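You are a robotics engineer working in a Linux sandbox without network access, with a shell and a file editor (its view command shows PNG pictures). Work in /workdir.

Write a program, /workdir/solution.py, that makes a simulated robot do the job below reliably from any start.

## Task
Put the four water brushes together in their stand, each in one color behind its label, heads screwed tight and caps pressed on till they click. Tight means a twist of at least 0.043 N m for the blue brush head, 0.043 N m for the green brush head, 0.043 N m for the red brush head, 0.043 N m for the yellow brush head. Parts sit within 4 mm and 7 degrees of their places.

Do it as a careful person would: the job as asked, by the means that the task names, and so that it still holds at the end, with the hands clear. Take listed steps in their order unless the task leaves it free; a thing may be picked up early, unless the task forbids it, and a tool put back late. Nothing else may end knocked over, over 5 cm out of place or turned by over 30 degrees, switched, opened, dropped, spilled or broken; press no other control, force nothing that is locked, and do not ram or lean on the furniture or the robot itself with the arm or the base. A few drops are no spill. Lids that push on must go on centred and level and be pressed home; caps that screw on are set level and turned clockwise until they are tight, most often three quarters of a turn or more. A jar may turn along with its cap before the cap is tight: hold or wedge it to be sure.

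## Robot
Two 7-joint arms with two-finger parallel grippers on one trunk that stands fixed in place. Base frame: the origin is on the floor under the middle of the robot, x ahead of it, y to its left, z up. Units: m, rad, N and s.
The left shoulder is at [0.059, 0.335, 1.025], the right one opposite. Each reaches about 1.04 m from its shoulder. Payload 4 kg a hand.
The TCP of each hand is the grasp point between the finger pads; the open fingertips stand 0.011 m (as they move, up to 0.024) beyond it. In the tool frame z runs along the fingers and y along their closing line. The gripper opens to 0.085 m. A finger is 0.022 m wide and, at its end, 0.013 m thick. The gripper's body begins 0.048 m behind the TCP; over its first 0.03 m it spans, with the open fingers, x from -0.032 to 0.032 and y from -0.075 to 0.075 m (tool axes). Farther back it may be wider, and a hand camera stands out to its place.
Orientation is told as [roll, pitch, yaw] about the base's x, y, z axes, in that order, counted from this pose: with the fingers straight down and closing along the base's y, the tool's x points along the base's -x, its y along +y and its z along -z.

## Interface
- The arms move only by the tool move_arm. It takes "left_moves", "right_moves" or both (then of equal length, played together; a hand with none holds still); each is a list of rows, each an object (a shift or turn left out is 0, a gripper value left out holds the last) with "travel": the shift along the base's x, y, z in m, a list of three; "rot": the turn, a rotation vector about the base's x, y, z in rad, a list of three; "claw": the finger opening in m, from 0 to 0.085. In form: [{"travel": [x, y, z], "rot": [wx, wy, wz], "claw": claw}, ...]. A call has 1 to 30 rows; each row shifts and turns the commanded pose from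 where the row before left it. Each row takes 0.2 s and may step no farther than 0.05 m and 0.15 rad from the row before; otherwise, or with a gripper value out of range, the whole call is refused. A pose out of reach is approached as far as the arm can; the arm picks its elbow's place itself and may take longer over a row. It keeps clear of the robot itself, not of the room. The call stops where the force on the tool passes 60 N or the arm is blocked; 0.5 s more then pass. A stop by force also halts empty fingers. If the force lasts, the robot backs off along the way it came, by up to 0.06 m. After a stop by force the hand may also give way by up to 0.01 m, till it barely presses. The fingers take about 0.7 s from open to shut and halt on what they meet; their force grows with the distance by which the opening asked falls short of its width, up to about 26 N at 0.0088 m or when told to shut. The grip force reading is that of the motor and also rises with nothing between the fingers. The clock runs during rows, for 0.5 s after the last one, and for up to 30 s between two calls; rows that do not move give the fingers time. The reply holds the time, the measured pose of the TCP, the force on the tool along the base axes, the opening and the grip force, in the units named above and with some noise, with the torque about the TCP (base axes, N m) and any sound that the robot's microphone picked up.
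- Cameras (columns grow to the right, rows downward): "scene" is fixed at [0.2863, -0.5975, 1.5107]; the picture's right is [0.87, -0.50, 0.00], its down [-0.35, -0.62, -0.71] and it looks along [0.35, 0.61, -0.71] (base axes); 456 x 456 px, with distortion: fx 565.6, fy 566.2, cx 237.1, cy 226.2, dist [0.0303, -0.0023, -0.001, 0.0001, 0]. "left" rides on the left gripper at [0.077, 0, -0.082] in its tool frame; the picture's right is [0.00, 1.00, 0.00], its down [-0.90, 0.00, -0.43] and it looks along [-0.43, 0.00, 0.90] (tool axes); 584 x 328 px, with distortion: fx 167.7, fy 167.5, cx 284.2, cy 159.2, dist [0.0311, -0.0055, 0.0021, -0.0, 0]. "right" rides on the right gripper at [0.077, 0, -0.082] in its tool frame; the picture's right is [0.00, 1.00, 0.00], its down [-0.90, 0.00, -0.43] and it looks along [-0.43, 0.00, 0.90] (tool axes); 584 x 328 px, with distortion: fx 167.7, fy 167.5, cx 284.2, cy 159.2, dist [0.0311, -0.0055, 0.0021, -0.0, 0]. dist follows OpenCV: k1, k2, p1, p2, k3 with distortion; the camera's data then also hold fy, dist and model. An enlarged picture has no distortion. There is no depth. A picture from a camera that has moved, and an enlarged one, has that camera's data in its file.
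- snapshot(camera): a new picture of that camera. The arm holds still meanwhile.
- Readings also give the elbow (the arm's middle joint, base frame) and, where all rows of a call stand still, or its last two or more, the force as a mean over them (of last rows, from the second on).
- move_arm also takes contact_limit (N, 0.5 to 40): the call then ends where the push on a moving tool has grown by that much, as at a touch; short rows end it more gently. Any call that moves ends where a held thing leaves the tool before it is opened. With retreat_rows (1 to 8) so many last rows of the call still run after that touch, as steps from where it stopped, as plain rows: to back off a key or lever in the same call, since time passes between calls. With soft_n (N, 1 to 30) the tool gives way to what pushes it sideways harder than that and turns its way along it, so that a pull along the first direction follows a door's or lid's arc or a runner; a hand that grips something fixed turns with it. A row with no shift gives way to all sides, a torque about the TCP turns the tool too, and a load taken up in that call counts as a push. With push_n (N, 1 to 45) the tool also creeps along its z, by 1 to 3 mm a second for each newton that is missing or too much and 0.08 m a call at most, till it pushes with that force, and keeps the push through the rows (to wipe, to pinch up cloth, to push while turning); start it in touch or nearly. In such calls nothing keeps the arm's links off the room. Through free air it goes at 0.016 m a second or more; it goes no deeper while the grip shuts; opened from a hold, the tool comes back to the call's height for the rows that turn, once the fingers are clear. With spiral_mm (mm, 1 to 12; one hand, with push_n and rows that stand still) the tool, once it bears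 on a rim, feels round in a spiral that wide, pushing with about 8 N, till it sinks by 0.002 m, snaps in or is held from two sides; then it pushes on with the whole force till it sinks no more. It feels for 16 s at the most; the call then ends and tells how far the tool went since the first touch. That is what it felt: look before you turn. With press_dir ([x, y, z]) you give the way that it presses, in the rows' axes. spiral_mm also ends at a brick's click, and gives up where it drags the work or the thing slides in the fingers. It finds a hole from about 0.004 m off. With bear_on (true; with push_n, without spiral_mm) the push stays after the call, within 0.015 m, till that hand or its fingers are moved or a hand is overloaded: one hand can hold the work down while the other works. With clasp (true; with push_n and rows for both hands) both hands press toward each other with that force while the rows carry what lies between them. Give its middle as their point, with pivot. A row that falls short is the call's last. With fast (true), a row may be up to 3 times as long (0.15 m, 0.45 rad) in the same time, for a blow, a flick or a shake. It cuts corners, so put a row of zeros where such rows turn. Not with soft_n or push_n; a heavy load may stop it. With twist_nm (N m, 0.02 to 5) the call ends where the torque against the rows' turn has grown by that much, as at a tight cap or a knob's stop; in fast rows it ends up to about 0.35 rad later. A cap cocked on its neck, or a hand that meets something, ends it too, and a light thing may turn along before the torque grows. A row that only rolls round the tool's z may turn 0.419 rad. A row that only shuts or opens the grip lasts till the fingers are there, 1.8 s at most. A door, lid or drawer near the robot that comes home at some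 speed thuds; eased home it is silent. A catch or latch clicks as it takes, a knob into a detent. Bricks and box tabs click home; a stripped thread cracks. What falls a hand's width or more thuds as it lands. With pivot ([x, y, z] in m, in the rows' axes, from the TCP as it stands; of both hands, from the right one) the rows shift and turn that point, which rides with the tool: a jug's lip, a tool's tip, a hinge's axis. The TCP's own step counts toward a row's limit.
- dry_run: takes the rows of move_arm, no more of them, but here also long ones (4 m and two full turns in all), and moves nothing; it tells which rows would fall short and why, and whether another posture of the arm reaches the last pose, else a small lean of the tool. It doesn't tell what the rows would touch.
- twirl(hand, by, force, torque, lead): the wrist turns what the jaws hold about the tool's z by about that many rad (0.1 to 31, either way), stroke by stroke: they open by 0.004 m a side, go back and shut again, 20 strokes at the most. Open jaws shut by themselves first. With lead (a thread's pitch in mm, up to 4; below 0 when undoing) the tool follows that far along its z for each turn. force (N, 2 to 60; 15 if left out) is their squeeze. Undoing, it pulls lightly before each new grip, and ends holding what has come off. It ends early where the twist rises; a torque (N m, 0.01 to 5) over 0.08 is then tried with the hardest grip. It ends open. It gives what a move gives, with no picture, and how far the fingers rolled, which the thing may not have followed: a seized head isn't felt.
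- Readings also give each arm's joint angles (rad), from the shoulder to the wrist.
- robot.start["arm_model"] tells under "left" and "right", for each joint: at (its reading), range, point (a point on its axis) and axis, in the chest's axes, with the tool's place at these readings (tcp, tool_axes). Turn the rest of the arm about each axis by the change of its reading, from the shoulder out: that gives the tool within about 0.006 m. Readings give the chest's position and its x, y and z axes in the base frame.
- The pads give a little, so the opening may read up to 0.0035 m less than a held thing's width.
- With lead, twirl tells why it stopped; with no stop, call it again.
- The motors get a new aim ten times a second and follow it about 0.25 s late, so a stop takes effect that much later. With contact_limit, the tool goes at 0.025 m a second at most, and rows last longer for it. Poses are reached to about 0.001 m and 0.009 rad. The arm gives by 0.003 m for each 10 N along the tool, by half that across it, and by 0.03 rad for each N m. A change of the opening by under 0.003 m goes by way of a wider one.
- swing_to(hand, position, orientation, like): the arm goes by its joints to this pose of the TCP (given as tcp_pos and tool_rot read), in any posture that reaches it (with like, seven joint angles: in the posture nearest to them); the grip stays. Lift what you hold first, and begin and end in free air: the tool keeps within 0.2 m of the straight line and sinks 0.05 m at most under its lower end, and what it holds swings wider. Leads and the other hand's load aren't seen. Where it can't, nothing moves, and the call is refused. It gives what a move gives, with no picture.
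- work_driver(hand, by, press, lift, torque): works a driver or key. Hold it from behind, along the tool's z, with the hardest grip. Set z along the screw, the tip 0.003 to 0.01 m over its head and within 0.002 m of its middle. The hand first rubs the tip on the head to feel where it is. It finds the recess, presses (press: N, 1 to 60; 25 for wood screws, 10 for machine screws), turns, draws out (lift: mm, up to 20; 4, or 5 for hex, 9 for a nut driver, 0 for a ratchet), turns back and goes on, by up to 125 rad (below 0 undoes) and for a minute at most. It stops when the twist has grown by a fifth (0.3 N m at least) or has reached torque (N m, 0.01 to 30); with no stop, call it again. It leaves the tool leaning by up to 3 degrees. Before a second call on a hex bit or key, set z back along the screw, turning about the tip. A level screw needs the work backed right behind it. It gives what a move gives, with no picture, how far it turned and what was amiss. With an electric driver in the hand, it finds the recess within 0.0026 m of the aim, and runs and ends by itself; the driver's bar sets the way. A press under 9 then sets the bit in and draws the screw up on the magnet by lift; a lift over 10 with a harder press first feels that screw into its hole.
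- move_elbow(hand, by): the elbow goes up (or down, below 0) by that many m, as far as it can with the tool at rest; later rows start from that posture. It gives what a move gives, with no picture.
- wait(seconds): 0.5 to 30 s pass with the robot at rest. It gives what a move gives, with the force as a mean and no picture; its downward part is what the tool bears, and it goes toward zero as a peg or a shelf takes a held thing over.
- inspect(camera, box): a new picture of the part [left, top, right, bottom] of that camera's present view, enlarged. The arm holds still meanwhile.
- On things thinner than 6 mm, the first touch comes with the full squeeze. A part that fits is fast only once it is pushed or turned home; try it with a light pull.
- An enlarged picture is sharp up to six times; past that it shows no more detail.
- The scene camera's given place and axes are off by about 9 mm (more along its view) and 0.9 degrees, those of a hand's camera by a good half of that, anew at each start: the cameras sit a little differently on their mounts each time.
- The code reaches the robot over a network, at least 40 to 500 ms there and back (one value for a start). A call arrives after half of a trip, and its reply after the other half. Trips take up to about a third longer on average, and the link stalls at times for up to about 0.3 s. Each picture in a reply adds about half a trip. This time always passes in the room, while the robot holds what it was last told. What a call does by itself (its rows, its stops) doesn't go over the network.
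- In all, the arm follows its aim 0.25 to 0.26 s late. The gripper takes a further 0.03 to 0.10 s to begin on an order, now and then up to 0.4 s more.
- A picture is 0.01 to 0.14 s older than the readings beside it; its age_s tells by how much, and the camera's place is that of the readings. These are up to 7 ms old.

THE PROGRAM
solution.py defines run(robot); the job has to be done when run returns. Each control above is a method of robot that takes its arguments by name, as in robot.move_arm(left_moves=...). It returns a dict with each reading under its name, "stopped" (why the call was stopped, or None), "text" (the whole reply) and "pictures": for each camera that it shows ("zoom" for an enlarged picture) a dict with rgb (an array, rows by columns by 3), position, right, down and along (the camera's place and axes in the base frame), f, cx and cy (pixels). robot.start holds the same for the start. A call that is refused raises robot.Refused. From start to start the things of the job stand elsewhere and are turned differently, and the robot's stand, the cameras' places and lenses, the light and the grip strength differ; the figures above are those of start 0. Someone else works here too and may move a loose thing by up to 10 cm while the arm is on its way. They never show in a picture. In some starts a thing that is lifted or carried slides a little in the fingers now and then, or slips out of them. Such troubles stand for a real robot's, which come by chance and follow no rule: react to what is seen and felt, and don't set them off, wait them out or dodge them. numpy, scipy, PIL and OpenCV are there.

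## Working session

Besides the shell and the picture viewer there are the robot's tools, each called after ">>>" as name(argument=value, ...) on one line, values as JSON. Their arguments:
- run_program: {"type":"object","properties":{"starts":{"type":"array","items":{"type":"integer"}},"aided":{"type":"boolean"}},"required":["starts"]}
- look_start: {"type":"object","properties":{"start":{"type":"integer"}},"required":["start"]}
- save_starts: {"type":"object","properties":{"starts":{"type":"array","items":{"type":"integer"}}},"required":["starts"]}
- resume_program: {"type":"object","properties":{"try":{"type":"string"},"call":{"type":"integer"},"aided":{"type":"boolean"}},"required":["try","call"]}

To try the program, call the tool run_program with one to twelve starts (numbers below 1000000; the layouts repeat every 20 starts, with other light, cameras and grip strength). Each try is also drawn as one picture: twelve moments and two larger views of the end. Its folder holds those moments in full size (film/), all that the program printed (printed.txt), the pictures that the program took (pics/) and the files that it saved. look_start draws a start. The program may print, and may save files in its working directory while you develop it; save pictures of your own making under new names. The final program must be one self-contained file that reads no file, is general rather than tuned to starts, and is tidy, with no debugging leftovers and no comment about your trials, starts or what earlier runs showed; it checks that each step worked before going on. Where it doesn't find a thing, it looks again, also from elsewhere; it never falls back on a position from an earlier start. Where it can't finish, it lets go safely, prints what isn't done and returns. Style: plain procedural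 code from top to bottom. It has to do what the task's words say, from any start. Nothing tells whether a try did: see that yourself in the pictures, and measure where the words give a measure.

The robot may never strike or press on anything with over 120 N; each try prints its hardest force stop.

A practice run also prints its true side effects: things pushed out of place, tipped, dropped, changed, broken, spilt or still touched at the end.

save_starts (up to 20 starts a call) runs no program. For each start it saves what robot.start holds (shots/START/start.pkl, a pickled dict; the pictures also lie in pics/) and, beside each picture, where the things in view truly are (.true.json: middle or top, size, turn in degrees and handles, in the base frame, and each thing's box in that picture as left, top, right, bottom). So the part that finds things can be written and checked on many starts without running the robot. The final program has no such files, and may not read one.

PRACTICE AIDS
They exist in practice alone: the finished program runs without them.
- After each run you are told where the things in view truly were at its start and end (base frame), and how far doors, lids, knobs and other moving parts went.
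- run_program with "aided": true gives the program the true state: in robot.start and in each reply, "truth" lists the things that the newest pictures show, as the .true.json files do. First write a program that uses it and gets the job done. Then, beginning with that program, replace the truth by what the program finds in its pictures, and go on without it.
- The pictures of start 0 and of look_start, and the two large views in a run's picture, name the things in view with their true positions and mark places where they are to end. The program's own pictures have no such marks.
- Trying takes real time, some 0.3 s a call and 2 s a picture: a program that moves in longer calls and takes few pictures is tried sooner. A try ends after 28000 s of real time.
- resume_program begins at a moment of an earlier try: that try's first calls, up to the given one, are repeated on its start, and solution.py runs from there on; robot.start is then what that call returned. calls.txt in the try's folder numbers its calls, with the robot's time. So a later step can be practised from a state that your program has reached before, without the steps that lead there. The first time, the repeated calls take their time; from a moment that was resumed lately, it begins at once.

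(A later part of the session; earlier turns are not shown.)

>>> run_program(starts=[1], aided=true)

```text
start 1: the program ran to its end; ended at 9 s after 17 calls; force stops 0; side effects: none; picture: runs/002_start1/film.png
truly, at the start (base frame, m): water brush stand middle [0.625, -0.061, 0.781], turned -95.0 degrees; blue brush barrel middle [0.603, 0.182, 0.782], turned -3.0 degrees; green brush barrel middle [0.495, 0.187, 0.782], turned -3.0 degrees; red brush barrel middle [0.662, 0.289, 0.782], turned -3.0 degrees; yellow brush barrel middle [0.554, 0.294, 0.782], turned -3.0 degrees; blue brush head middle [0.514, -0.341, 0.792], turned 70.0 degrees; blue brush cap middle [0.594, -0.455, 0.789], turned -18.0 degrees; green brush head middle [0.522, -0.452, 0.793], turned -90.0 degrees; green brush cap middle [0.612, -0.333, 0.789], turned -90.0 degrees; red brush head middle [0.523, -0.272, 0.795], turned -90.0 degrees; red brush cap middle [0.612, -0.393, 0.789], turned -90.0 degrees; yellow brush head middle [0.522, -0.392, 0.794], turned -90.0 degrees; yellow brush cap middle [0.613, -0.273, 0.789], turned -90.0 degrees; brush barrel board middle [0.578, 0.232, 0.768], turned -93.0 degrees; brush head board middle [0.572, -0.362, 0.771], turned -90.0 degrees; water brush leaflet middle [0.822, -0.05, 0.895], turned -90.0 degrees
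truly, at the end (base frame, m): water brush stand middle [0.625, -0.061, 0.781], turned -95.0 degrees; blue brush barrel middle [0.603, 0.182, 0.782], turned -3.0 degrees; green brush barrel middle [0.495, 0.187, 0.782], turned -3.0 degrees; red brush barrel middle [0.662, 0.289, 0.782], turned -3.0 degrees; yellow brush barrel middle [0.554, 0.294, 0.782], turned -3.0 degrees; blue brush head middle [0.514, -0.341, 0.792], turned 70.0 degrees; blue brush cap middle [0.594, -0.455, 0.789], turned -18.0 degrees; green brush head middle [0.522, -0.452, 0.793], turned -90.0 degrees; green brush cap middle [0.612, -0.333, 0.789], turned -90.0 degrees; red brush head middle [0.523, -0.272, 0.795], turned -90.0 degrees; red brush cap middle [0.612, -0.393, 0.789], turned -90.0 degrees; yellow brush head middle [0.522, -0.392, 0.794], turned -90.0 degrees; yellow brush cap middle [0.613, -0.273, 0.789], turned -90.0 degrees; brush head board middle [0.572, -0.362, 0.771], turned -90.0 degrees; water brush leaflet middle [0.822, -0.05, 0.895], turned -90.0 degrees; brush barrel board middle [0.578, 0.232, 0.768], turned -93.0 degrees
328, 584, 3)}}
headz 3.28 times; it has an f, cx and cy of its own {'zoom': {'position': array([ 0.4465, -0.3922,  0.9652]), 'right': array([ 5.e-04,  1.e+00, -1.e-03]), 'down': array([0.9027, 0.    , 0.4304]), 'along': array([ 0.4304, -0.0012, -0.9027]), 'f': 549.7, 'cx': 289.4, 'cy': 161.3, 'age_s': 0.043, 'rgb': (327, 584, 3)}}
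headz2 5.46 times; it has an f, cx and cy of its own {'zoom': {'position': array([ 0.4462, -0.3922,  0.9656]), 'right': array([ 6.0e-04,  1.0e+00, -1.3e-03]), 'down': array([0.9027, 0.    , 0.4303]), 'along': array([ 0.4303, -0.0014, -0.9027]), 'f': 915.6, 'cx': 287.7, 'cy': 159.4, 'age_s': 0.043, 'rgb': (327, 584, 3)}}
heads 4.57 times; it has an f, cx and cy of its own {'zoom': {'position': array([0.1429, 0.6365, 1.39  ]), 'right': array([-0.7948, -0.6068,  0.    ]), 'down': array([-0.3346,  0.4383, -0.8342]), 'along': array([ 0.5062, -0.6631, -0.5514]), 'f': 2611.8, 'cx': -332.7, 'cy': 347.3, 'age_s': 0.091, 'rgb': (456, 456, 3)}}
time: 8.4
left_tcp_pos: [0.6234, -0.06, 0.9012]
left_tool_rot: [0.003, 0.0, 0.002]
left_wrist_force: [0.9, -0.1, 0.2]
left_wrist_torque: [-0.08, 0.07, -0.03]
left_width: 0.0854
left_finger_force: 0.1
left_joint angles: [0.525, 1.108, -0.372, 0.51, 0.333, 1.557, 2.436]
left_elbow: [0.3897, 0.1464, 1.2138]
right_tcp_pos: [0.5231, -0.3925, 0.884]
right_tool_rot: [0.0, -0.002, 0.0]
right_wrist_force: [0.6, -0.8, -0.3]
right_wrist_torque: [-0.02, 0.01, 0.0]
right_width: 0.0851
right_finger_force: 0.0
right_joint angles: [-0.775, 0.859, -1.147, 1.656, 0.836, 1.196, 2.564]
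right_elbow: [0.2762, -0.5565, 1.304]
left joints allow a turn about the tool's z of: [0.698, -5.76]
chest position: [-0.0, -0.0, 1.0247]
chest axes: [[1.0, -0.0001, -0.0001], [0.0001, 1.0, 0.0], [0.0001, 0.0, 1.0]] []
stand taken {'left': {'position': array([ 0.5452, -0.0612,  0.9832]), 'right': array([ 4.e-04,  1.e+00, -0.e+00]), 'down': array([ 9.035e-01, -3.000e-04,  4.287e-01]), 'along': array([ 4.287e-01, -1.000e-04, -9.035e-01]), 'f': 167.7, 'cx': 284.2, 'cy': 159.2, 'fy': 167.5, 'dist': array([ 0.0311, -0.0055,  0.0021, -0.    ,  0.    ]), 'model': 'radial', 'age_s': 0.023, 'rgb': (328, 584, 3)}}
standz 2.35 times; it has an f, cx and cy of its own {'zoom': {'position': array([ 0.5452, -0.061 ,  0.9831]), 'right': array([ 6.e-04,  1.e+00, -7.e-04]), 'down': array([ 9.030e-01, -3.000e-04,  4.296e-01]), 'along': array([ 4.296e-01, -9.000e-04, -9.030e-01]), 'f': 393.6, 'cx': 290.1, 'cy': 162.1, 'age_s': 0.023, 'rgb': (327, 584, 3)}}
```

```bash
cd /workdir; ls runs/002_start1 runs/002_start1/*/; head -c 9000 runs/002_start1/printed.txt; cat runs/002_start1/calls.txt | cut -c1-200
cat > mont.py <<'EOF'
import cv2,sys,numpy as np
out=sys.argv[1]; cols=int(sys.argv[2]); sc=float(sys.argv[3]); fs=sys.argv[4:]
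ims=[cv2.resize(cv2.imread(f),None,fx=sc,fy=sc,interpolation=cv2.INTER_CUBIC if sc>1 else cv2.INTER_AREA) for f in fs]
H=max(i.shape[0] for i in ims); W=max(i.shape[1] for i in ims)
rows=(len(ims)+cols-1)//cols
M=np.zeros((H*rows,W*cols,3),np.uint8)
for k,(i,f) in enumerate(zip(ims,fs)):
    i=i.copy(); cv2.putText(i,'/'.join(f.split('/')[-3:])[-40:],(3,12),0,.4,(255,255,255),1)
    M[k//cols*H:k//cols*H+i.shape[0],k%cols*W:k%cols*W+i.shape[1]]=i
cv2.imwrite(out,M)
EOF
cd runs/002_start1; d=$(dirname $(find . -name leaf.png)); cd $d; python3 /workdir/mont.py /workdir/v/a.png 3 1.3 leaf.png leaf1.png leaf2.png leaf3.png leaf4.png heads.png;  python3 /workdir/mont.py /workdir/v/b.png 3 1.1 barrel.png barrelz.png barrels.png head.png headz.png headz2.png stand.png standz.png
```

```text
runs/002_start1:
barrel.png
barrels.png
barrelz.png
calls.txt
film
film.png
head.png
heads.png
headz.png
headz2.png
leaf.png
leaf1.png
leaf2.png
leaf3.png
leaf4.png
pics
printed.txt
solution.py
stand.png
standz.png

runs/002_start1/film/:
00_0s.png
01_0s.png
02_0s.png
03_6s.png
04_6s.png
05_6s.png
06_6s.png
07_6s.png
08_6s.png
09_9s.png
10_9s.png
11_9s.png

runs/002_start1/pics/:
000_left.json
000_left.png
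000_right.json
000_right.png
000_scene.json
000_scene.png
001_zoom.json
001_zoom.png
002_zoom.json
002_zoom.png
003_zoom.json
003_zoom.png
004_zoom.json
004_zoom.png
005_zoom.json
005_zoom.png
007_left.json
007_left.png
008_zoom.json
008_zoom.png
009_zoom.json
009_zoom.png
012_right.json
012_right.png
013_zoom.json
013_zoom.png
014_zoom.json
014_zoom.png
015_zoom.json
015_zoom.png
017_left.json
017_left.png
018_zoom.json
018_zoom.png
[{'name': 'water brush stand', 'centre': [0.625, -0.061, 0.781], 'size': [0.25, 0.1, 0.042], 'yaw': -95.0, 'tilt': 0, 'foot_top_z': [0.76, 0.802]}, {'name': 'blue brush barrel', 'centre': [0.603, 0.182, 0.782], 'size': [0.018, 0.013, 0.09], 'yaw': -3.0, 'tilt': 90, 'foot_top_z': [0.776, 0.789]}, {'name': 'green brush barrel', 'centre': [0.495, 0.187, 0.782], 'size': [0.018, 0.013, 0.09], 'yaw': -3.0, 'tilt': 90, 'foot_top_z': [0.776, 0.789]}, {'name': 'red brush barrel', 'centre': [0.662, 0.289, 0.782], 'size': [0.018, 0.013, 0.09], 'yaw': -3.0, 'tilt': 90, 'foot_top_z': [0.776, 0.789]}, {'name': 'yellow brush barrel', 'centre': [0.554, 0.294, 0.782], 'size': [0.018, 0.013, 0.09], 'yaw': -3.0, 'tilt': 90, 'foot_top_z': [0.776, 0.789]}, {'name': 'blue brush head', 'centre': [0.514, -0.341, 0.792], 'size': [0.016, 0.016, 0.048], 'yaw': 70.0, 'tilt': 0, 'foot_top_z': [0.768, 0.816]}, {'name': 'blue brush cap', 'centre': [0.594, -0.455, 0.789], 'size': [0.014, 0.014, 0.042], 'yaw': -18.0, 'tilt': 0, 'foot_top_z': [0.768, 0.81]}, {'name': 'green brush head', 'centre': [0.522, -0.452, 0.793], 'size': [0.016, 0.016, 0.051], 'yaw': -90.0, 'tilt': 0, 'foot_top_z': [0.768, 0.819]}, {'name': 'green brush cap', 'centre': [0.612, -0.333, 0.789], 'size': [0.014, 0.014, 0.042], 'yaw': -90.0, 'tilt': 0, 'foot_top_z': [0.768, 0.81]}, {'name': 'red brush head',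 'centre': [0.523, -0.272, 0.795], 'size': [0.016, 0.016, 0.054], 'yaw': -90.0, 'tilt': 0, 'foot_top_z': [0.768, 0.822]}, {'name': 'red brush cap', 'centre': [0.612, -0.393, 0.789], 'size': [0.014, 0.014, 0.042], 'yaw': -90.0, 'tilt': 0, 'foot_top_z': [0.768, 0.81]}, {'name': 'yellow brush head', 'centre': [0.522, -0.392, 0.794], 'size': [0.016, 0.016, 0.053], 'yaw': -90.0, 'tilt': 0, 'foot_top_z': [0.768, 0.821]}, {'name': 'yellow brush cap', 'centre': [0.613, -0.273, 0.789], 'size': [0.014, 0.014, 0.042], 'yaw': -90.0, 'tilt': 0, 'foot_top_z': [0.768, 0.81]}, {'name': 'brush barrel board', 'centre': [0.578, 0.232, 0.768], 'size': [0.28, 0.235, 0.016], 'yaw': -93.0, 'tilt': 0, 'foot_top_z': [0.76, 0.776]}, {'name': 'brush head board', 'centre': [0.572, -0.362, 0.771], 'size': [0.28, 0.235, 0.022], 'yaw': -90.0, 'tilt': 0, 'foot_top_z': [0.76, 0.782]}, {'name': 'water brush leaflet', 'centre': [0.822, -0.05, 0.895], 'size': [0.42, 0.193, 0.265], 'yaw': -90.0, 'tilt': 0, 'foot_top_z': [0.762, 1.027]}]
leaf 1.91 times; it has an f, cx and cy of its own {'zoom': {'position': array([0.1429, 0.6365, 1.39  ]), 'right': array([-0.7948, -0.6068,  0.    ]), 'down': array([-0.3346,  0.4383, -0.8342]), 'along': array([ 0.5062, -0.6631, -0.5514]), 'f': 1088.9, 'cx': 393.2, 'cy': 334.3, 'age_s': 0.102, 'rgb': (456, 456, 3)}}
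leaf1 3.81 times; it has an f, cx and cy of its own {'zoom': {'position': array([0.1429, 0.6365, 1.39  ]), 'right': array([-0.7948, -0.6068,  0.    ]), 'down': array([-0.3346,  0.4383, -0.8342]), 'along': array([ 0.5062, -0.6631, -0.5514]), 'f': 2178.7, 'cx': 749.0, 'cy': 517.2, 'age_s': 0.092, 'rgb': (456, 456, 3)}}
leaf2 3.81 times; it has an f, cx and cy of its own {'zoom': {'position': array([0.1429, 0.6365, 1.39  ]), 'right': array([-0.7948, -0.6068,  0.    ]), 'down': array([-0.3346,  0.4383, -0.8342]), 'along': array([ 0.5062, -0.6631, -0.5514]), 'f': 2174.1, 'cx': 406.8, 'cy': 592.5, 'age_s': 0.082, 'rgb': (456, 456, 3)}}
leaf3 3.80 times; it has an f, cx and cy of its own {'zoom': {'position': array([0.1429, 0.6365, 1.39  ]), 'right': array([-0.7948, -0.6068,  0.    ]), 'down': array([-0.3346,  0.4383, -0.8342]), 'along': array([ 0.5062, -0.6631, -0.5514]), 'f': 2172.6, 'cx': 596.6, 'cy': 213.5, 'age_s': 0.082, 'rgb': (456, 456, 3)}}
leaf4 3.80 times; it has an f, cx and cy of its own {'zoom': {'position': array([0.1429, 0.6365, 1.39  ]), 'right': array([-0.7948, -0.6068,  0.    ]), 'down': array([-0.3346,  0.4383, -0.8342]), 'along': array([ 0.5062, -0.6631, -0.5514]), 'f': 2171.1, 'cx': 292.8, 'cy': 365.1, 'age_s': 0.062, 'rgb': (456, 456, 3)}}
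time: 3.5
left_tcp_pos: [0.6042, 0.1826, 0.8827]
left_tool_rot: [0.0, 0.0, 0.0]
left_wrist_force: [0.1, -0.3, 0.3]
left_wrist_torque: [-0.02, -0.05, 0.01]
left_width: 0.0854
left_finger_force: 0.0
left_joint angles: [0.051, 0.782, -0.405, 1.292, 0.312, 1.127, 2.66]
left_elbow: [0.3549, 0.3212, 1.3248]
right_tcp_pos: [0.4491, -0.3062, 1.0788]
right_tool_rot: [0.0, 0.0, -0.002]
right_wrist_force: [-0.3, 0.5, 0.8]
right_wrist_torque: [0.02, -0.01, -0.04]
right_width: 0.0851
right_finger_force: 0.0
right_joint angles: [-0.82, 0.524, -1.424, 1.513, 0.518, 1.546, 2.545]
right_elbow: [0.1932, -0.4881, 1.392]
left joints allow a turn about the tool's z of: [0.698, -6.283]
chest position: [-0.0, -0.0, 1.0247]
chest axes: [[1.0, 0.0, 0.0], [0.0, 1.0, 0.0], [0.0, 0.0, 1.0]] []
barrel taken {'left': {'position': array([0.5273, 0.1825, 0.9643]), 'right': array([-3.0e-04,  1.0e+00, -2.2e-03]), 'down': array([0.9026, 0.0012, 0.4306]), 'along': array([ 0.4306, -0.0019, -0.9026]), 'f': 167.7, 'cx': 284.2, 'cy': 159.2, 'fy': 167.5, 'dist': array([ 0.0311, -0.0055,  0.0021, -0.    ,  0.    ]), 'model': 'radial', 'age_s': 0.034, 'rgb': (328, 584, 3)}}
barrelz 3.28 times; it has an f, cx and cy of its own {'zoom': {'position': array([0.5273, 0.1825, 0.9643]), 'right': array([-3.0e-04,  1.0e+00, -2.1e-03]), 'down': array([0.9026, 0.0012, 0.4305]), 'along': array([ 0.4305, -0.0018, -0.9026]), 'f': 549.7, 'cx': 289.4, 'cy': 161.3, 'age_s': 0.024, 'rgb': (327, 584, 3)}}
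barrels 5.70 times; it has an f, cx and cy of its own {'zoom': {'position': array([0.1429, 0.6365, 1.39  ]), 'right': array([-0.7948, -0.6068,  0.    ]), 'down': array([-0.3346,  0.4383, -0.8342]), 'along': array([ 0.5062, -0.6631, -0.5514]), 'f': 3256.6, 'cx': 610.0, 'cy': -362.6, 'age_s': 0.09, 'rgb': (456, 456, 3)}}
time: 5.7
left_tcp_pos: [0.6042, 0.1826, 0.8827]
left_tool_rot: [0.0, 0.0, 0.0]
left_wrist_force: [-0.1, -0.3, -0.5]
left_wrist_torque: [-0.03, 0.02, -0.03]
left_width: 0.0854
left_finger_force: 0.0
left_joint angles: [0.051, 0.782, -0.405, 1.292, 0.312, 1.127, 2.658]
left_elbow: [0.3549, 0.3212, 1.3248]
right_tcp_pos: [0.5231, -0.3926, 0.8835]
right_tool_rot: [0.002, 0.004, 0.0]
right_wrist_force: [-0.6, -0.2, 0.8]
right_wrist_torque: [0.0, 0.0, -0.01]
right_width: 0.0851
right_finger_force: 0.0
right_joint angles: [-0.775, 0.862, -1.147, 1.653, 0.834, 1.199, 2.567]
right_elbow: [0.2815, -0.5552, 1.302]
right joints allow a turn about the tool's z of: [6.283, -0.698]
chest position: [-0.0, -0.0, 1.0247]
chest axes: [[1.0, 0.0, 0.0], [0.0, 1.0, 0.0], [0.0, 0.0, 1.0]] []
head taken {'right': {'position': array([ 0.4466, -0.3922,  0.9651]), 'right': array([ 1.e-04,  1.e+00, -4.e-04]), 'down': array([9.034e-01, 1.000e-04, 4.290e-01]), 'along': array([ 4.290e-01, -5.000e-04, -9.034e-01]), 'f': 167.7, 'cx': 284.2, 'cy': 159.2, 'fy': 167.5, 'dist': array([ 0.0311, -0.0055,  0.0021, -0.    ,  0.    ]), 'model': 'radial', 'age_s': 0.053, 'rgb': (328, 584, 3)}}
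headz 3.28 times; it has an f, cx and cy of its own {'zoom': {'position': array([ 0.4465, -0.3922,  0.9652]), 'right': array([ 5.e-04,  1.e+00, -1.e-03]), 'down': array([0.9027, 0.    , 0.4304]), 'along': array([ 0.4304, -0.0012, -0.9027]), 'f': 549.7, 'cx': 289.4, 'cy': 161.3, 'age_s': 0.043, 'rgb': (327, 584, 3)}}
headz2 5.46 times; it has an f, cx and cy of its own {'zoom': {'position': array([ 0.4462, -0.3922,  0.9656]), 'right': array([ 6.0e-04,  1.0e+00, -1.3e-03]), 'down': array([0.9027, 0.    , 0.4303]), 'along': array([ 0.4303, -0.0014, -0.9027]), 'f': 915.6, 'cx': 287.7, 'cy': 159.4, 'age_s': 0.043, 'rgb': (327, 584, 3)}}
heads 4.57 times; it has an f, cx and cy of its own {'zoom': {'position': array([0.1429, 0.6365, 1.39  ]), 'right': array([-0.7948, -0.6068,  0.    ]), 'down': array([-0.3346,  0.4383, -0.8342]), 'along': array([ 0.5062, -0.6631, -0.5514]), 'f': 2611.8, 'cx': -332.7, 'cy': 347.3, 'age_s': 0.091, 'rgb': (456, 456, 3)}}
time: 8.4
left_tcp_pos: [0.6234, -0.06, 0.9012]
left_tool_rot: [0.003, 0.0, 0.002]
left_wrist_force: [0.9, -0.1, 0.2]
left_wrist_torque: [-0.08, 0.07, -0.03]
left_width: 0.0854
left_finger_force: 0.1
left_joint angles: [0.525, 1.108, -0.372, 0.51, 0.333, 1.557, 2.436]
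left_elbow: [0.3897, 0.1464, 1.2138]
right_tcp_pos: [0.5231, -0.3925, 0.884]
right_tool_rot: [0.0, -0.002, 0.0]
right_wrist_force: [0.6, -0.8, -0.3]
right_wrist_torque: [-0.02, 0.01, 0.0]
right_width: 0.0851
right_finger_force: 0.0
right_joint angles: [-0.775, 0.859, -1.147, 1.656, 0.836, 1.196, 2.564]
right_elbow: [0.2762, -0.5565, 1.304]
left joints allow a turn about the tool's z of: [0.698, -5.76]
chest position: [-0.0, -0.0, 1.0247]
chest axes: [[1.0, -0.0001, -0.0001], [0.0001, 1.0, 0.0], [0.0001, 0.0, 1.0]] []
stand taken {'left': {'position': array([ 0.5452, -0.0612,  0.9832]), 'right': array([ 4.e-04,  1.e+00, -0.e+00]), 'down': array([ 9.035e-01, -3.000e-04,  4.287e-01]), 'along': array([ 4.287e-01, -1.000e-04, -9.035e-01]), 'f': 167.7, 'cx': 284.2, 'cy': 159.2, 'fy': 167.5, 'dist': array([ 0.0311, -0.0055,  0.001 0.1 s inspect
2 0.3 s inspect
3 0.5 s inspect
4 0.7 s inspect
5 0.9 s inspect
6 3.5 s move_arm
7 3.6 s snapshot
8 3.8 s inspect
9 4.0 s inspect
10 5.7 s move_arm
11 5.8 s snapshot
12 6.0 s inspect
13 6.2 s inspect
14 6.4 s inspect
15 8.4 s move_arm
16 8.5 s snapshot
17 8.7 s inspect
```

View /workdir/v/a.png

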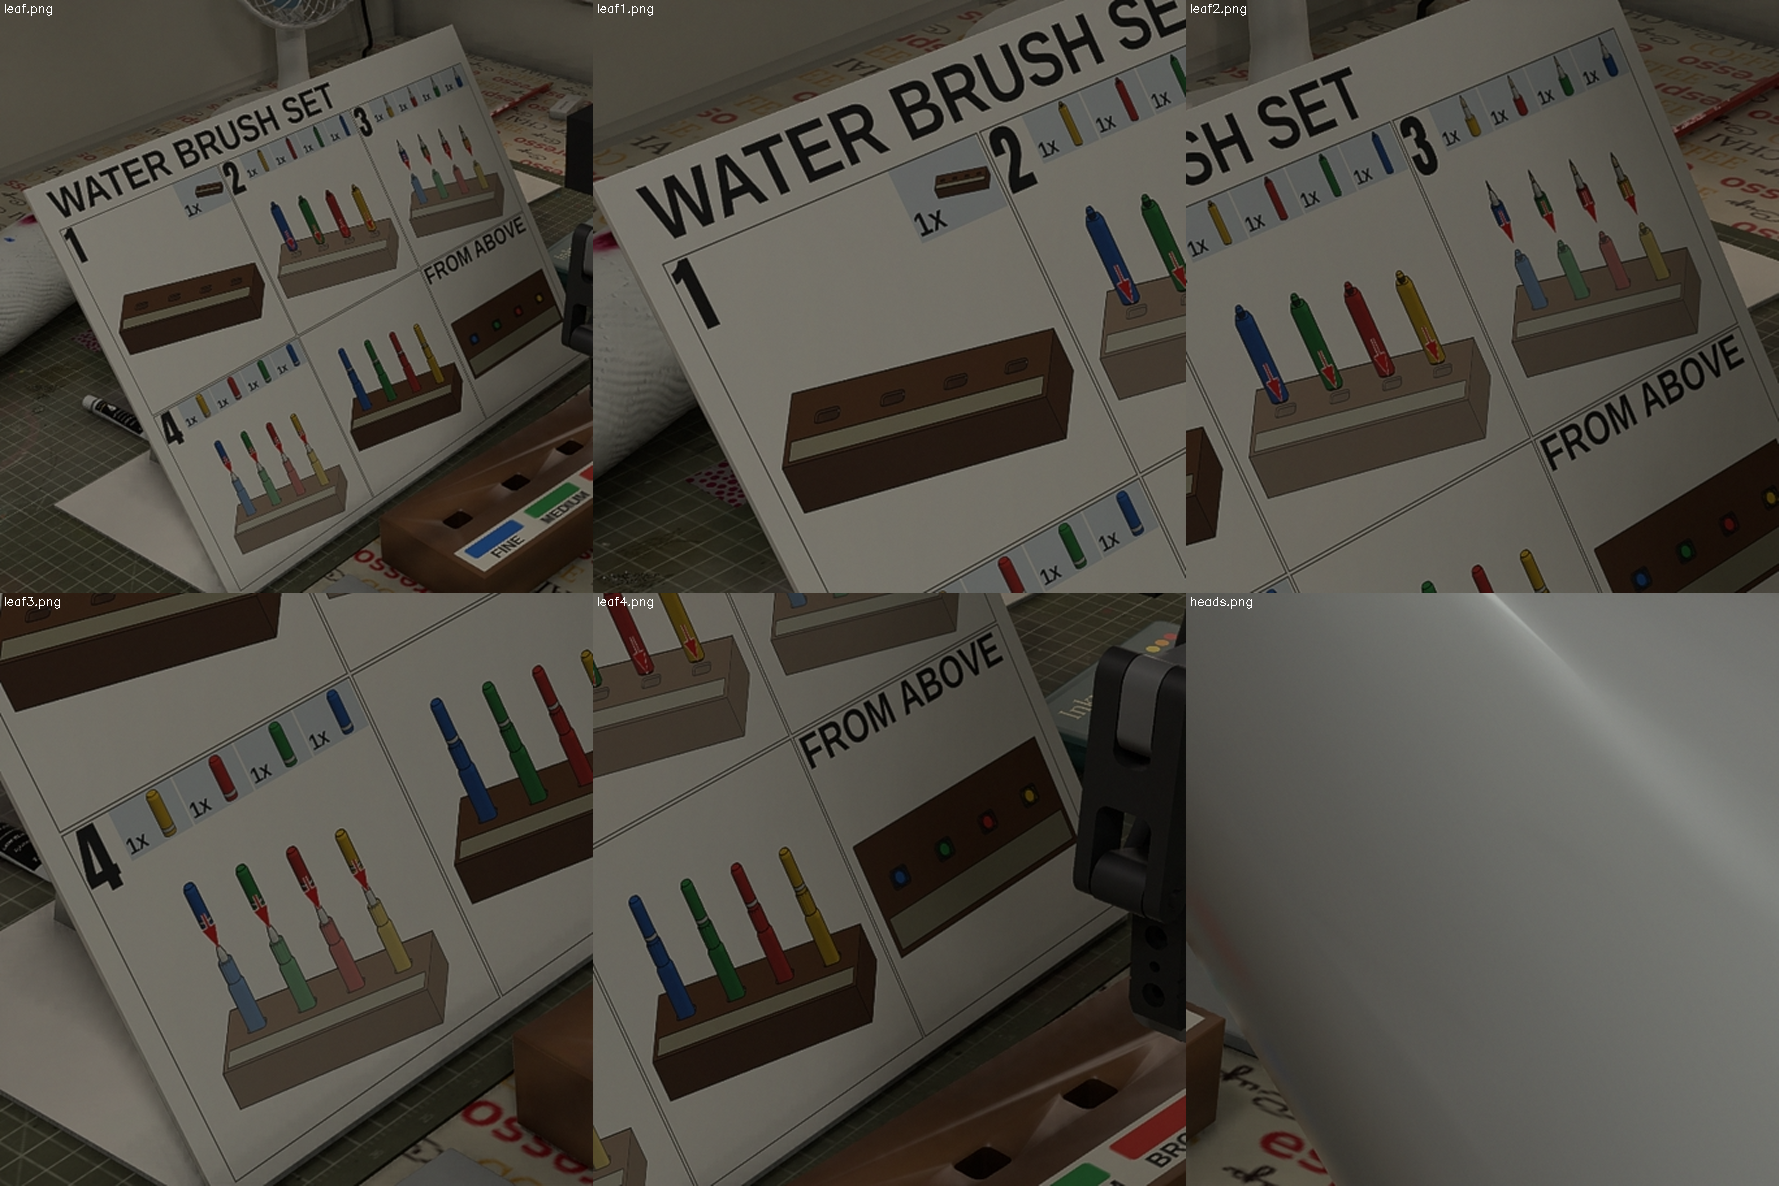

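View /workdir/v/b.png

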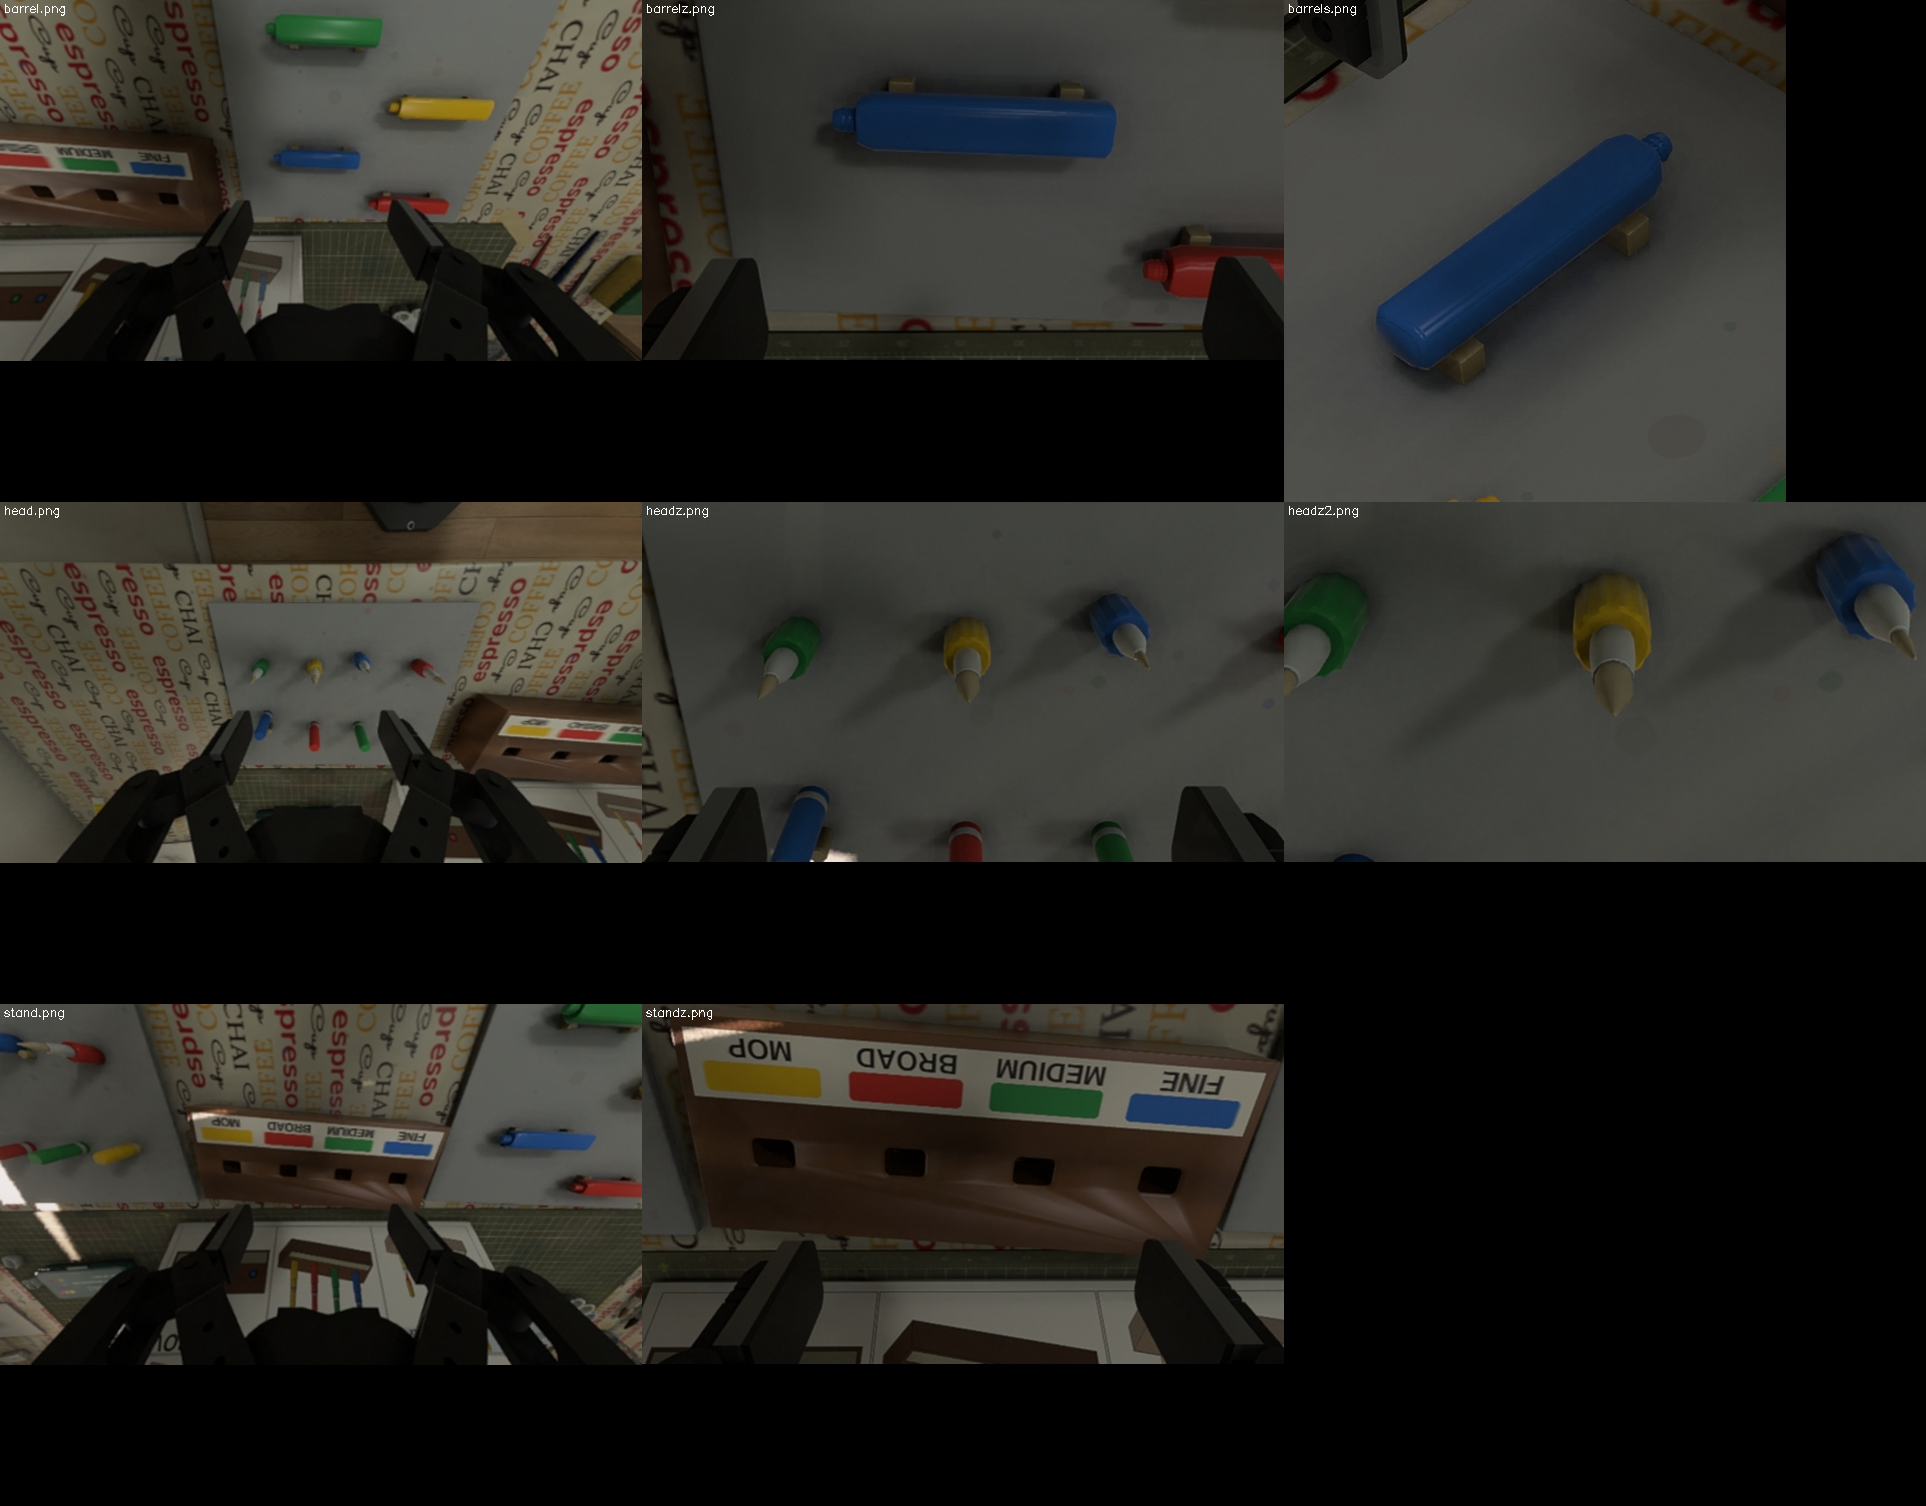

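View /workdir/runs/002_start1/film.png

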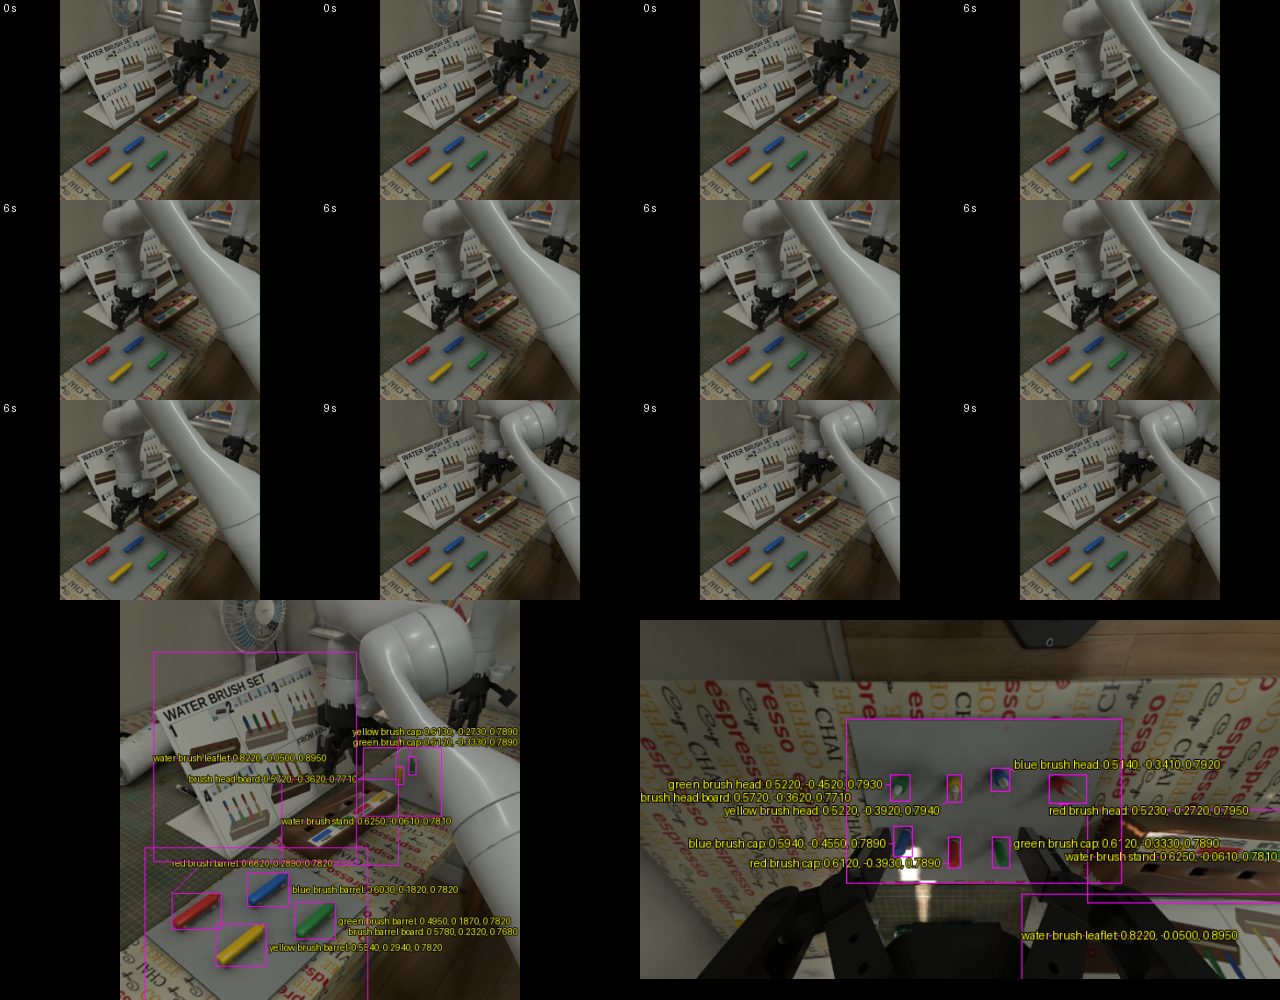

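```bash
cd /workdir; python3 -c "
import json,pickle,numpy as np
for i in range(20):
    T={}
    for c in ['scene','left','right']:
        for t in json.load(open(f'shots/{i}/pics/000_{c}.true.json'))['things']:
            if 'size' in t: T[t['name']]=t
    b=T['brush head board']; a=np.radians(b['yaw']+90); R=np.array([[np.cos(a),np.sin(a)],[-np.sin(a),np.cos(a)]])
    o=[]
    for k in ['head','cap']:
      for c in ['red','blue','yellow','green'] if k=='head' else ['yellow','green','red','blue']:
        t=T.get(f'{c} brush {k}')
        o.append('None' if not t else '%4d,%4d%s'%(*(1000*R@(np.array(t['centre'][:2])-b['centre'][:2])), '' if t['tilt']==0 else 'T'))
    print(i,' | '.join(o), [ (T[n]['yaw'],T[n]['centre'][2]) for n in T if n.endswith('barrel')], set(n for n in T if 'brush' not in n))
"
```

```text
0  -50,  90 |  -50,  30 |  -44, -45 |  -50, -90 |   40,  90 |   40,  30 |   40, -30 |   35, -74 [(-3.0, 0.782), (-3.0, 0.782), (-3.0, 0.782), (-3.0, 0.782)] set()
1  -48,  89 |  -57,  20 |  -49, -30 |  -49, -90 |   41,  88 |   40,  28 |   40, -31 |   22, -93 [(-3.0, 0.782), (-3.0, 0.782), (-3.0, 0.782), (-3.0, 0.782)] set()
2  -49,  90 |  -49,  30 |  -61, -46 |  -50, -89 |   40,  90 |   23,  15 |   39, -29 |   24, -91 [(1.0, 0.782), (1.0, 0.782), (1.0, 0.782), (1.0, 0.782)] set()
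3  -50,  89 |  -50,  29 |  -50, -30 |  -49, -90 |   39,  90 |   40,  30 |   40, -29 |   40, -90 [(0.0, 0.782), (0.0, 0.782), (0.0, 0.782), (0.0, 0.782)] set()
4  -49,  90 |  -49,  29 |  -62, -34 |  -49, -90 |   40,  90 |   51,  41 |   40, -30 |   52, -84 [(0.0, 0.782), (0.0, 0.782), (0.0, 0.782), (0.0, 0.782)] set()
5  -38,  98 |  -50,  29 |  -50, -30 |  -58, -82 |   39,  90 |   39,  29 |   39, -30 |   53, -84 [(-1.0, 0.782), (-1.0, 0.782), (-1.0, 0.782), (-1.0, 0.782)] set()
6  -45,  73 |  -50,  29 |  -50, -30 |  -50, -90 |   39,  90 |   39,  29 |   39, -30 |   48, -80 [(-3.0, 0.782), (-3.0, 0.782), (-3.0, 0.782), (-3.0, 0.782)] set()
7  -46, 100 |  -50,  30 |  -49, -29 |  -49, -89 |   39,  91 |   39,  31 |   39, -28 |   40, -88 [(1.0, 0.782), (1.0, 0.782), (1.0, 0.782), (1.0, 0.782)] set()
8  -50,  90 |  -50,  29 |  -50, -30 |  -50, -90 |   39,  90 |   39,  29 |   39, -30 |   39, -90 [(-2.0, 0.782), (-2.0, 0.782), (-2.0, 0.782), (-2.0, 0.782)] set()
9  -67,  77 |  -50,  30 |  -50, -30 |  -50, -90 |   43,  76 |   39,  30 |   39, -30 |   39, -90 [(-5.0, 0.782), (-5.0, 0.782), (-5.0, 0.782), (-5.0, 0.782)] set()
10  -49,  90 |  -49,  29 |  -49, -30 |  -49, -90 |   40,  90 |   40,  29 |   39, -43 |   55, -81 [(3.0, 0.782), (3.0, 0.782), (3.0, 0.782), (3.0, 0.782)] set()
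11  -68,  88 |  -50,  29 |  -50, -30 |  -50, -90 |   36,  70 |   -1,  48T |   39, -30 |   39, -90 [(0.0, 0.782), (0.0, 0.782), (0.0, 0.782), (0.0, 0.782)] set()
12  -50,  89 |  -32,  25 |  -49, -30 |  -49, -90 |   56,  97 |   40,  30 |   40, -29 |   40, -89 [(-3.0, 0.782), (-3.0, 0.782), (-3.0, 0.782), (-3.0, 0.782)] set()
13  -50,  90 |  -64,  16 |  -48, -29 |  -48, -89 |   39,  90 |   39,  30 |   36, -13 |   41, -89 [(1.0, 0.782), (1.0, 0.782), (1.0, 0.782), (1.0, 0.782)] {'pocket watercolour set'}
14  -49,  90 |  -49,  30 |  -62, -11 |  -50, -89 |   40,  89 |   40,  29 |   40, -30 |   39, -90 [(-1.0, 0.782), (-1.0, 0.782), (-1.0, 0.782), (-1.0, 0.782)] set()
15  -50,  89 |  -48,  12 |  -50, -30 |  -40, -73 |   39,  90 |   39,  30 |   39, -29 |   39, -89 [(-4.0, 0.782), (-4.0, 0.782), (-4.0, 0.782), (-4.0, 0.782)] set()
16  -49,  89 |  -49,  40 |  -49, -30 |  -49, -90 |   40,  89 |   56,  46 |   50, -36 |   40, -90 [(0.0, 0.782), (0.0, 0.782), (0.0, 0.782), (0.0, 0.782)] set()
17  -49,  90 |  -49,  30 |  -49, -30 |  -49, -89 |   40,  90 |   22,  40 |   30, -19 |   40, -89 [(-3.0, 0.782), (-3.0, 0.782), (-3.0, 0.782), (-3.0, 0.782)] set()
18  -49,  90 |  -49,  29 |  -49, -30 |  -63, -88 |   30, 104 |   40,  29 |   24, -31 |   40, -90 [(-1.0, 0.782), (-1.0, 0.782), (-1.0, 0.782), (-1.0, 0.782)] set()
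19  -49,  89 |  -60,  36 |  -49, -29 |  -49, -90 |   40,  89 |   40,  29 |   40, -30 |   21, -96 [(-1.0, 0.782), (-1.0, 0.782), (-1.0, 0.782), (-1.0, 0.782)] {'empty half pan'}
```

```bash
cd /workdir; python3 -c "
import json
for t in json.load(open('shots/11/pics/000_right.true.json'))['things']: print(t)
"; python3 mont.py v/a.png 2 1.6 shots/11/pics/000_right.png shots/11/pics/000_left.png shots/9/pics/000_right.png shots/9/pics/000_left.png shots/19/pics/000_right.png shots/19/pics/000_left.png
```

```text
{'name': 'water brush stand', 'centre': [0.683, -0.002, 0.781], 'size': [0.25, 0.1, 0.042], 'yaw': -103.0, 'tilt': 0, 'foot_top_z': [0.76, 0.802], 'box': [340, 169, 441, 219]}
{'name': 'blue brush barrel', 'centre': [0.688, 0.257, 0.782], 'size': [0.018, 0.013, 0.09], 'yaw': 0.0, 'tilt': 90, 'foot_top_z': [0.776, 0.789], 'box': [459, 193, 495, 200]}
{'name': 'green brush barrel', 'centre': [0.58, 0.257, 0.782], 'size': [0.018, 0.013, 0.09], 'yaw': 0.0, 'tilt': 90, 'foot_top_z': [0.776, 0.789], 'box': [476, 160, 516, 168]}
{'name': 'red brush barrel', 'centre': [0.741, 0.368, 0.782], 'size': [0.018, 0.013, 0.09], 'yaw': 0.0, 'tilt': 90, 'foot_top_z': [0.776, 0.789], 'box': [488, 208, 523, 214]}
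{'name': 'yellow brush barrel', 'centre': [0.633, 0.367, 0.782], 'size': [0.018, 0.013, 0.09], 'yaw': 0.0, 'tilt': 90, 'foot_top_z': [0.776, 0.789], 'box': [508, 177, 546, 185]}
{'name': 'blue brush head', 'centre': [0.628, -0.27, 0.792], 'size': [0.016, 0.016, 0.048], 'yaw': -90.0, 'tilt': 0, 'foot_top_z': [0.768, 0.816], 'box': [295, 175, 300, 184]}
{'name': 'blue brush cap', 'centre': [0.718, -0.39, 0.789], 'size': [0.014, 0.014, 0.042], 'yaw': -90.0, 'tilt': 0, 'foot_top_z': [0.768, 0.81], 'box': [256, 199, 262, 211]}
{'name': 'green brush head', 'centre': [0.628, -0.39, 0.793], 'size': [0.016, 0.016, 0.051], 'yaw': -90.0, 'tilt': 0, 'foot_top_z': [0.768, 0.819], 'box': [254, 175, 260, 186]}
{'name': 'green brush cap', 'centre': [0.677, -0.251, 0.775], 'size': [0.014, 0.014, 0.042], 'yaw': 65.0, 'tilt': 90, 'foot_top_z': [0.766, 0.783], 'box': [299, 184, 309, 197]}
{'name': 'red brush head', 'centre': [0.61, -0.212, 0.795], 'size': [0.016, 0.016, 0.054], 'yaw': -21.0, 'tilt': 0, 'foot_top_z': [0.768, 0.822], 'box': [315, 169, 322, 181]}
{'name': 'red brush cap', 'centre': [0.718, -0.33, 0.789], 'size': [0.014, 0.014, 0.042], 'yaw': -90.0, 'tilt': 0, 'foot_top_z': [0.768, 0.81], 'box': [275, 199, 280, 211]}
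{'name': 'yellow brush head', 'centre': [0.628, -0.33, 0.794], 'size': [0.016, 0.016, 0.053], 'yaw': -90.0, 'tilt': 0, 'foot_top_z': [0.768, 0.821], 'box': [274, 175, 280, 186]}
{'name': 'yellow brush cap', 'centre': [0.715, -0.229, 0.789], 'size': [0.014, 0.014, 0.042], 'yaw': -73.0, 'tilt': 0, 'foot_top_z': [0.768, 0.81], 'box': [308, 197, 314, 210]}
{'name': 'brush barrel board', 'centre': [0.661, 0.306, 0.768], 'size': [0.28, 0.235, 0.016], 'yaw': -90.0, 'tilt': 0, 'foot_top_z': [0.76, 0.776], 'box': [428, 148, 570, 218]}
{'name': 'brush head board', 'centre': [0.678, -0.3, 0.771], 'size': [0.28, 0.235, 0.022], 'yaw': -90.0, 'tilt': 0, 'foot_top_z': [0.76, 0.782], 'box': [238, 155, 337, 219]}
```

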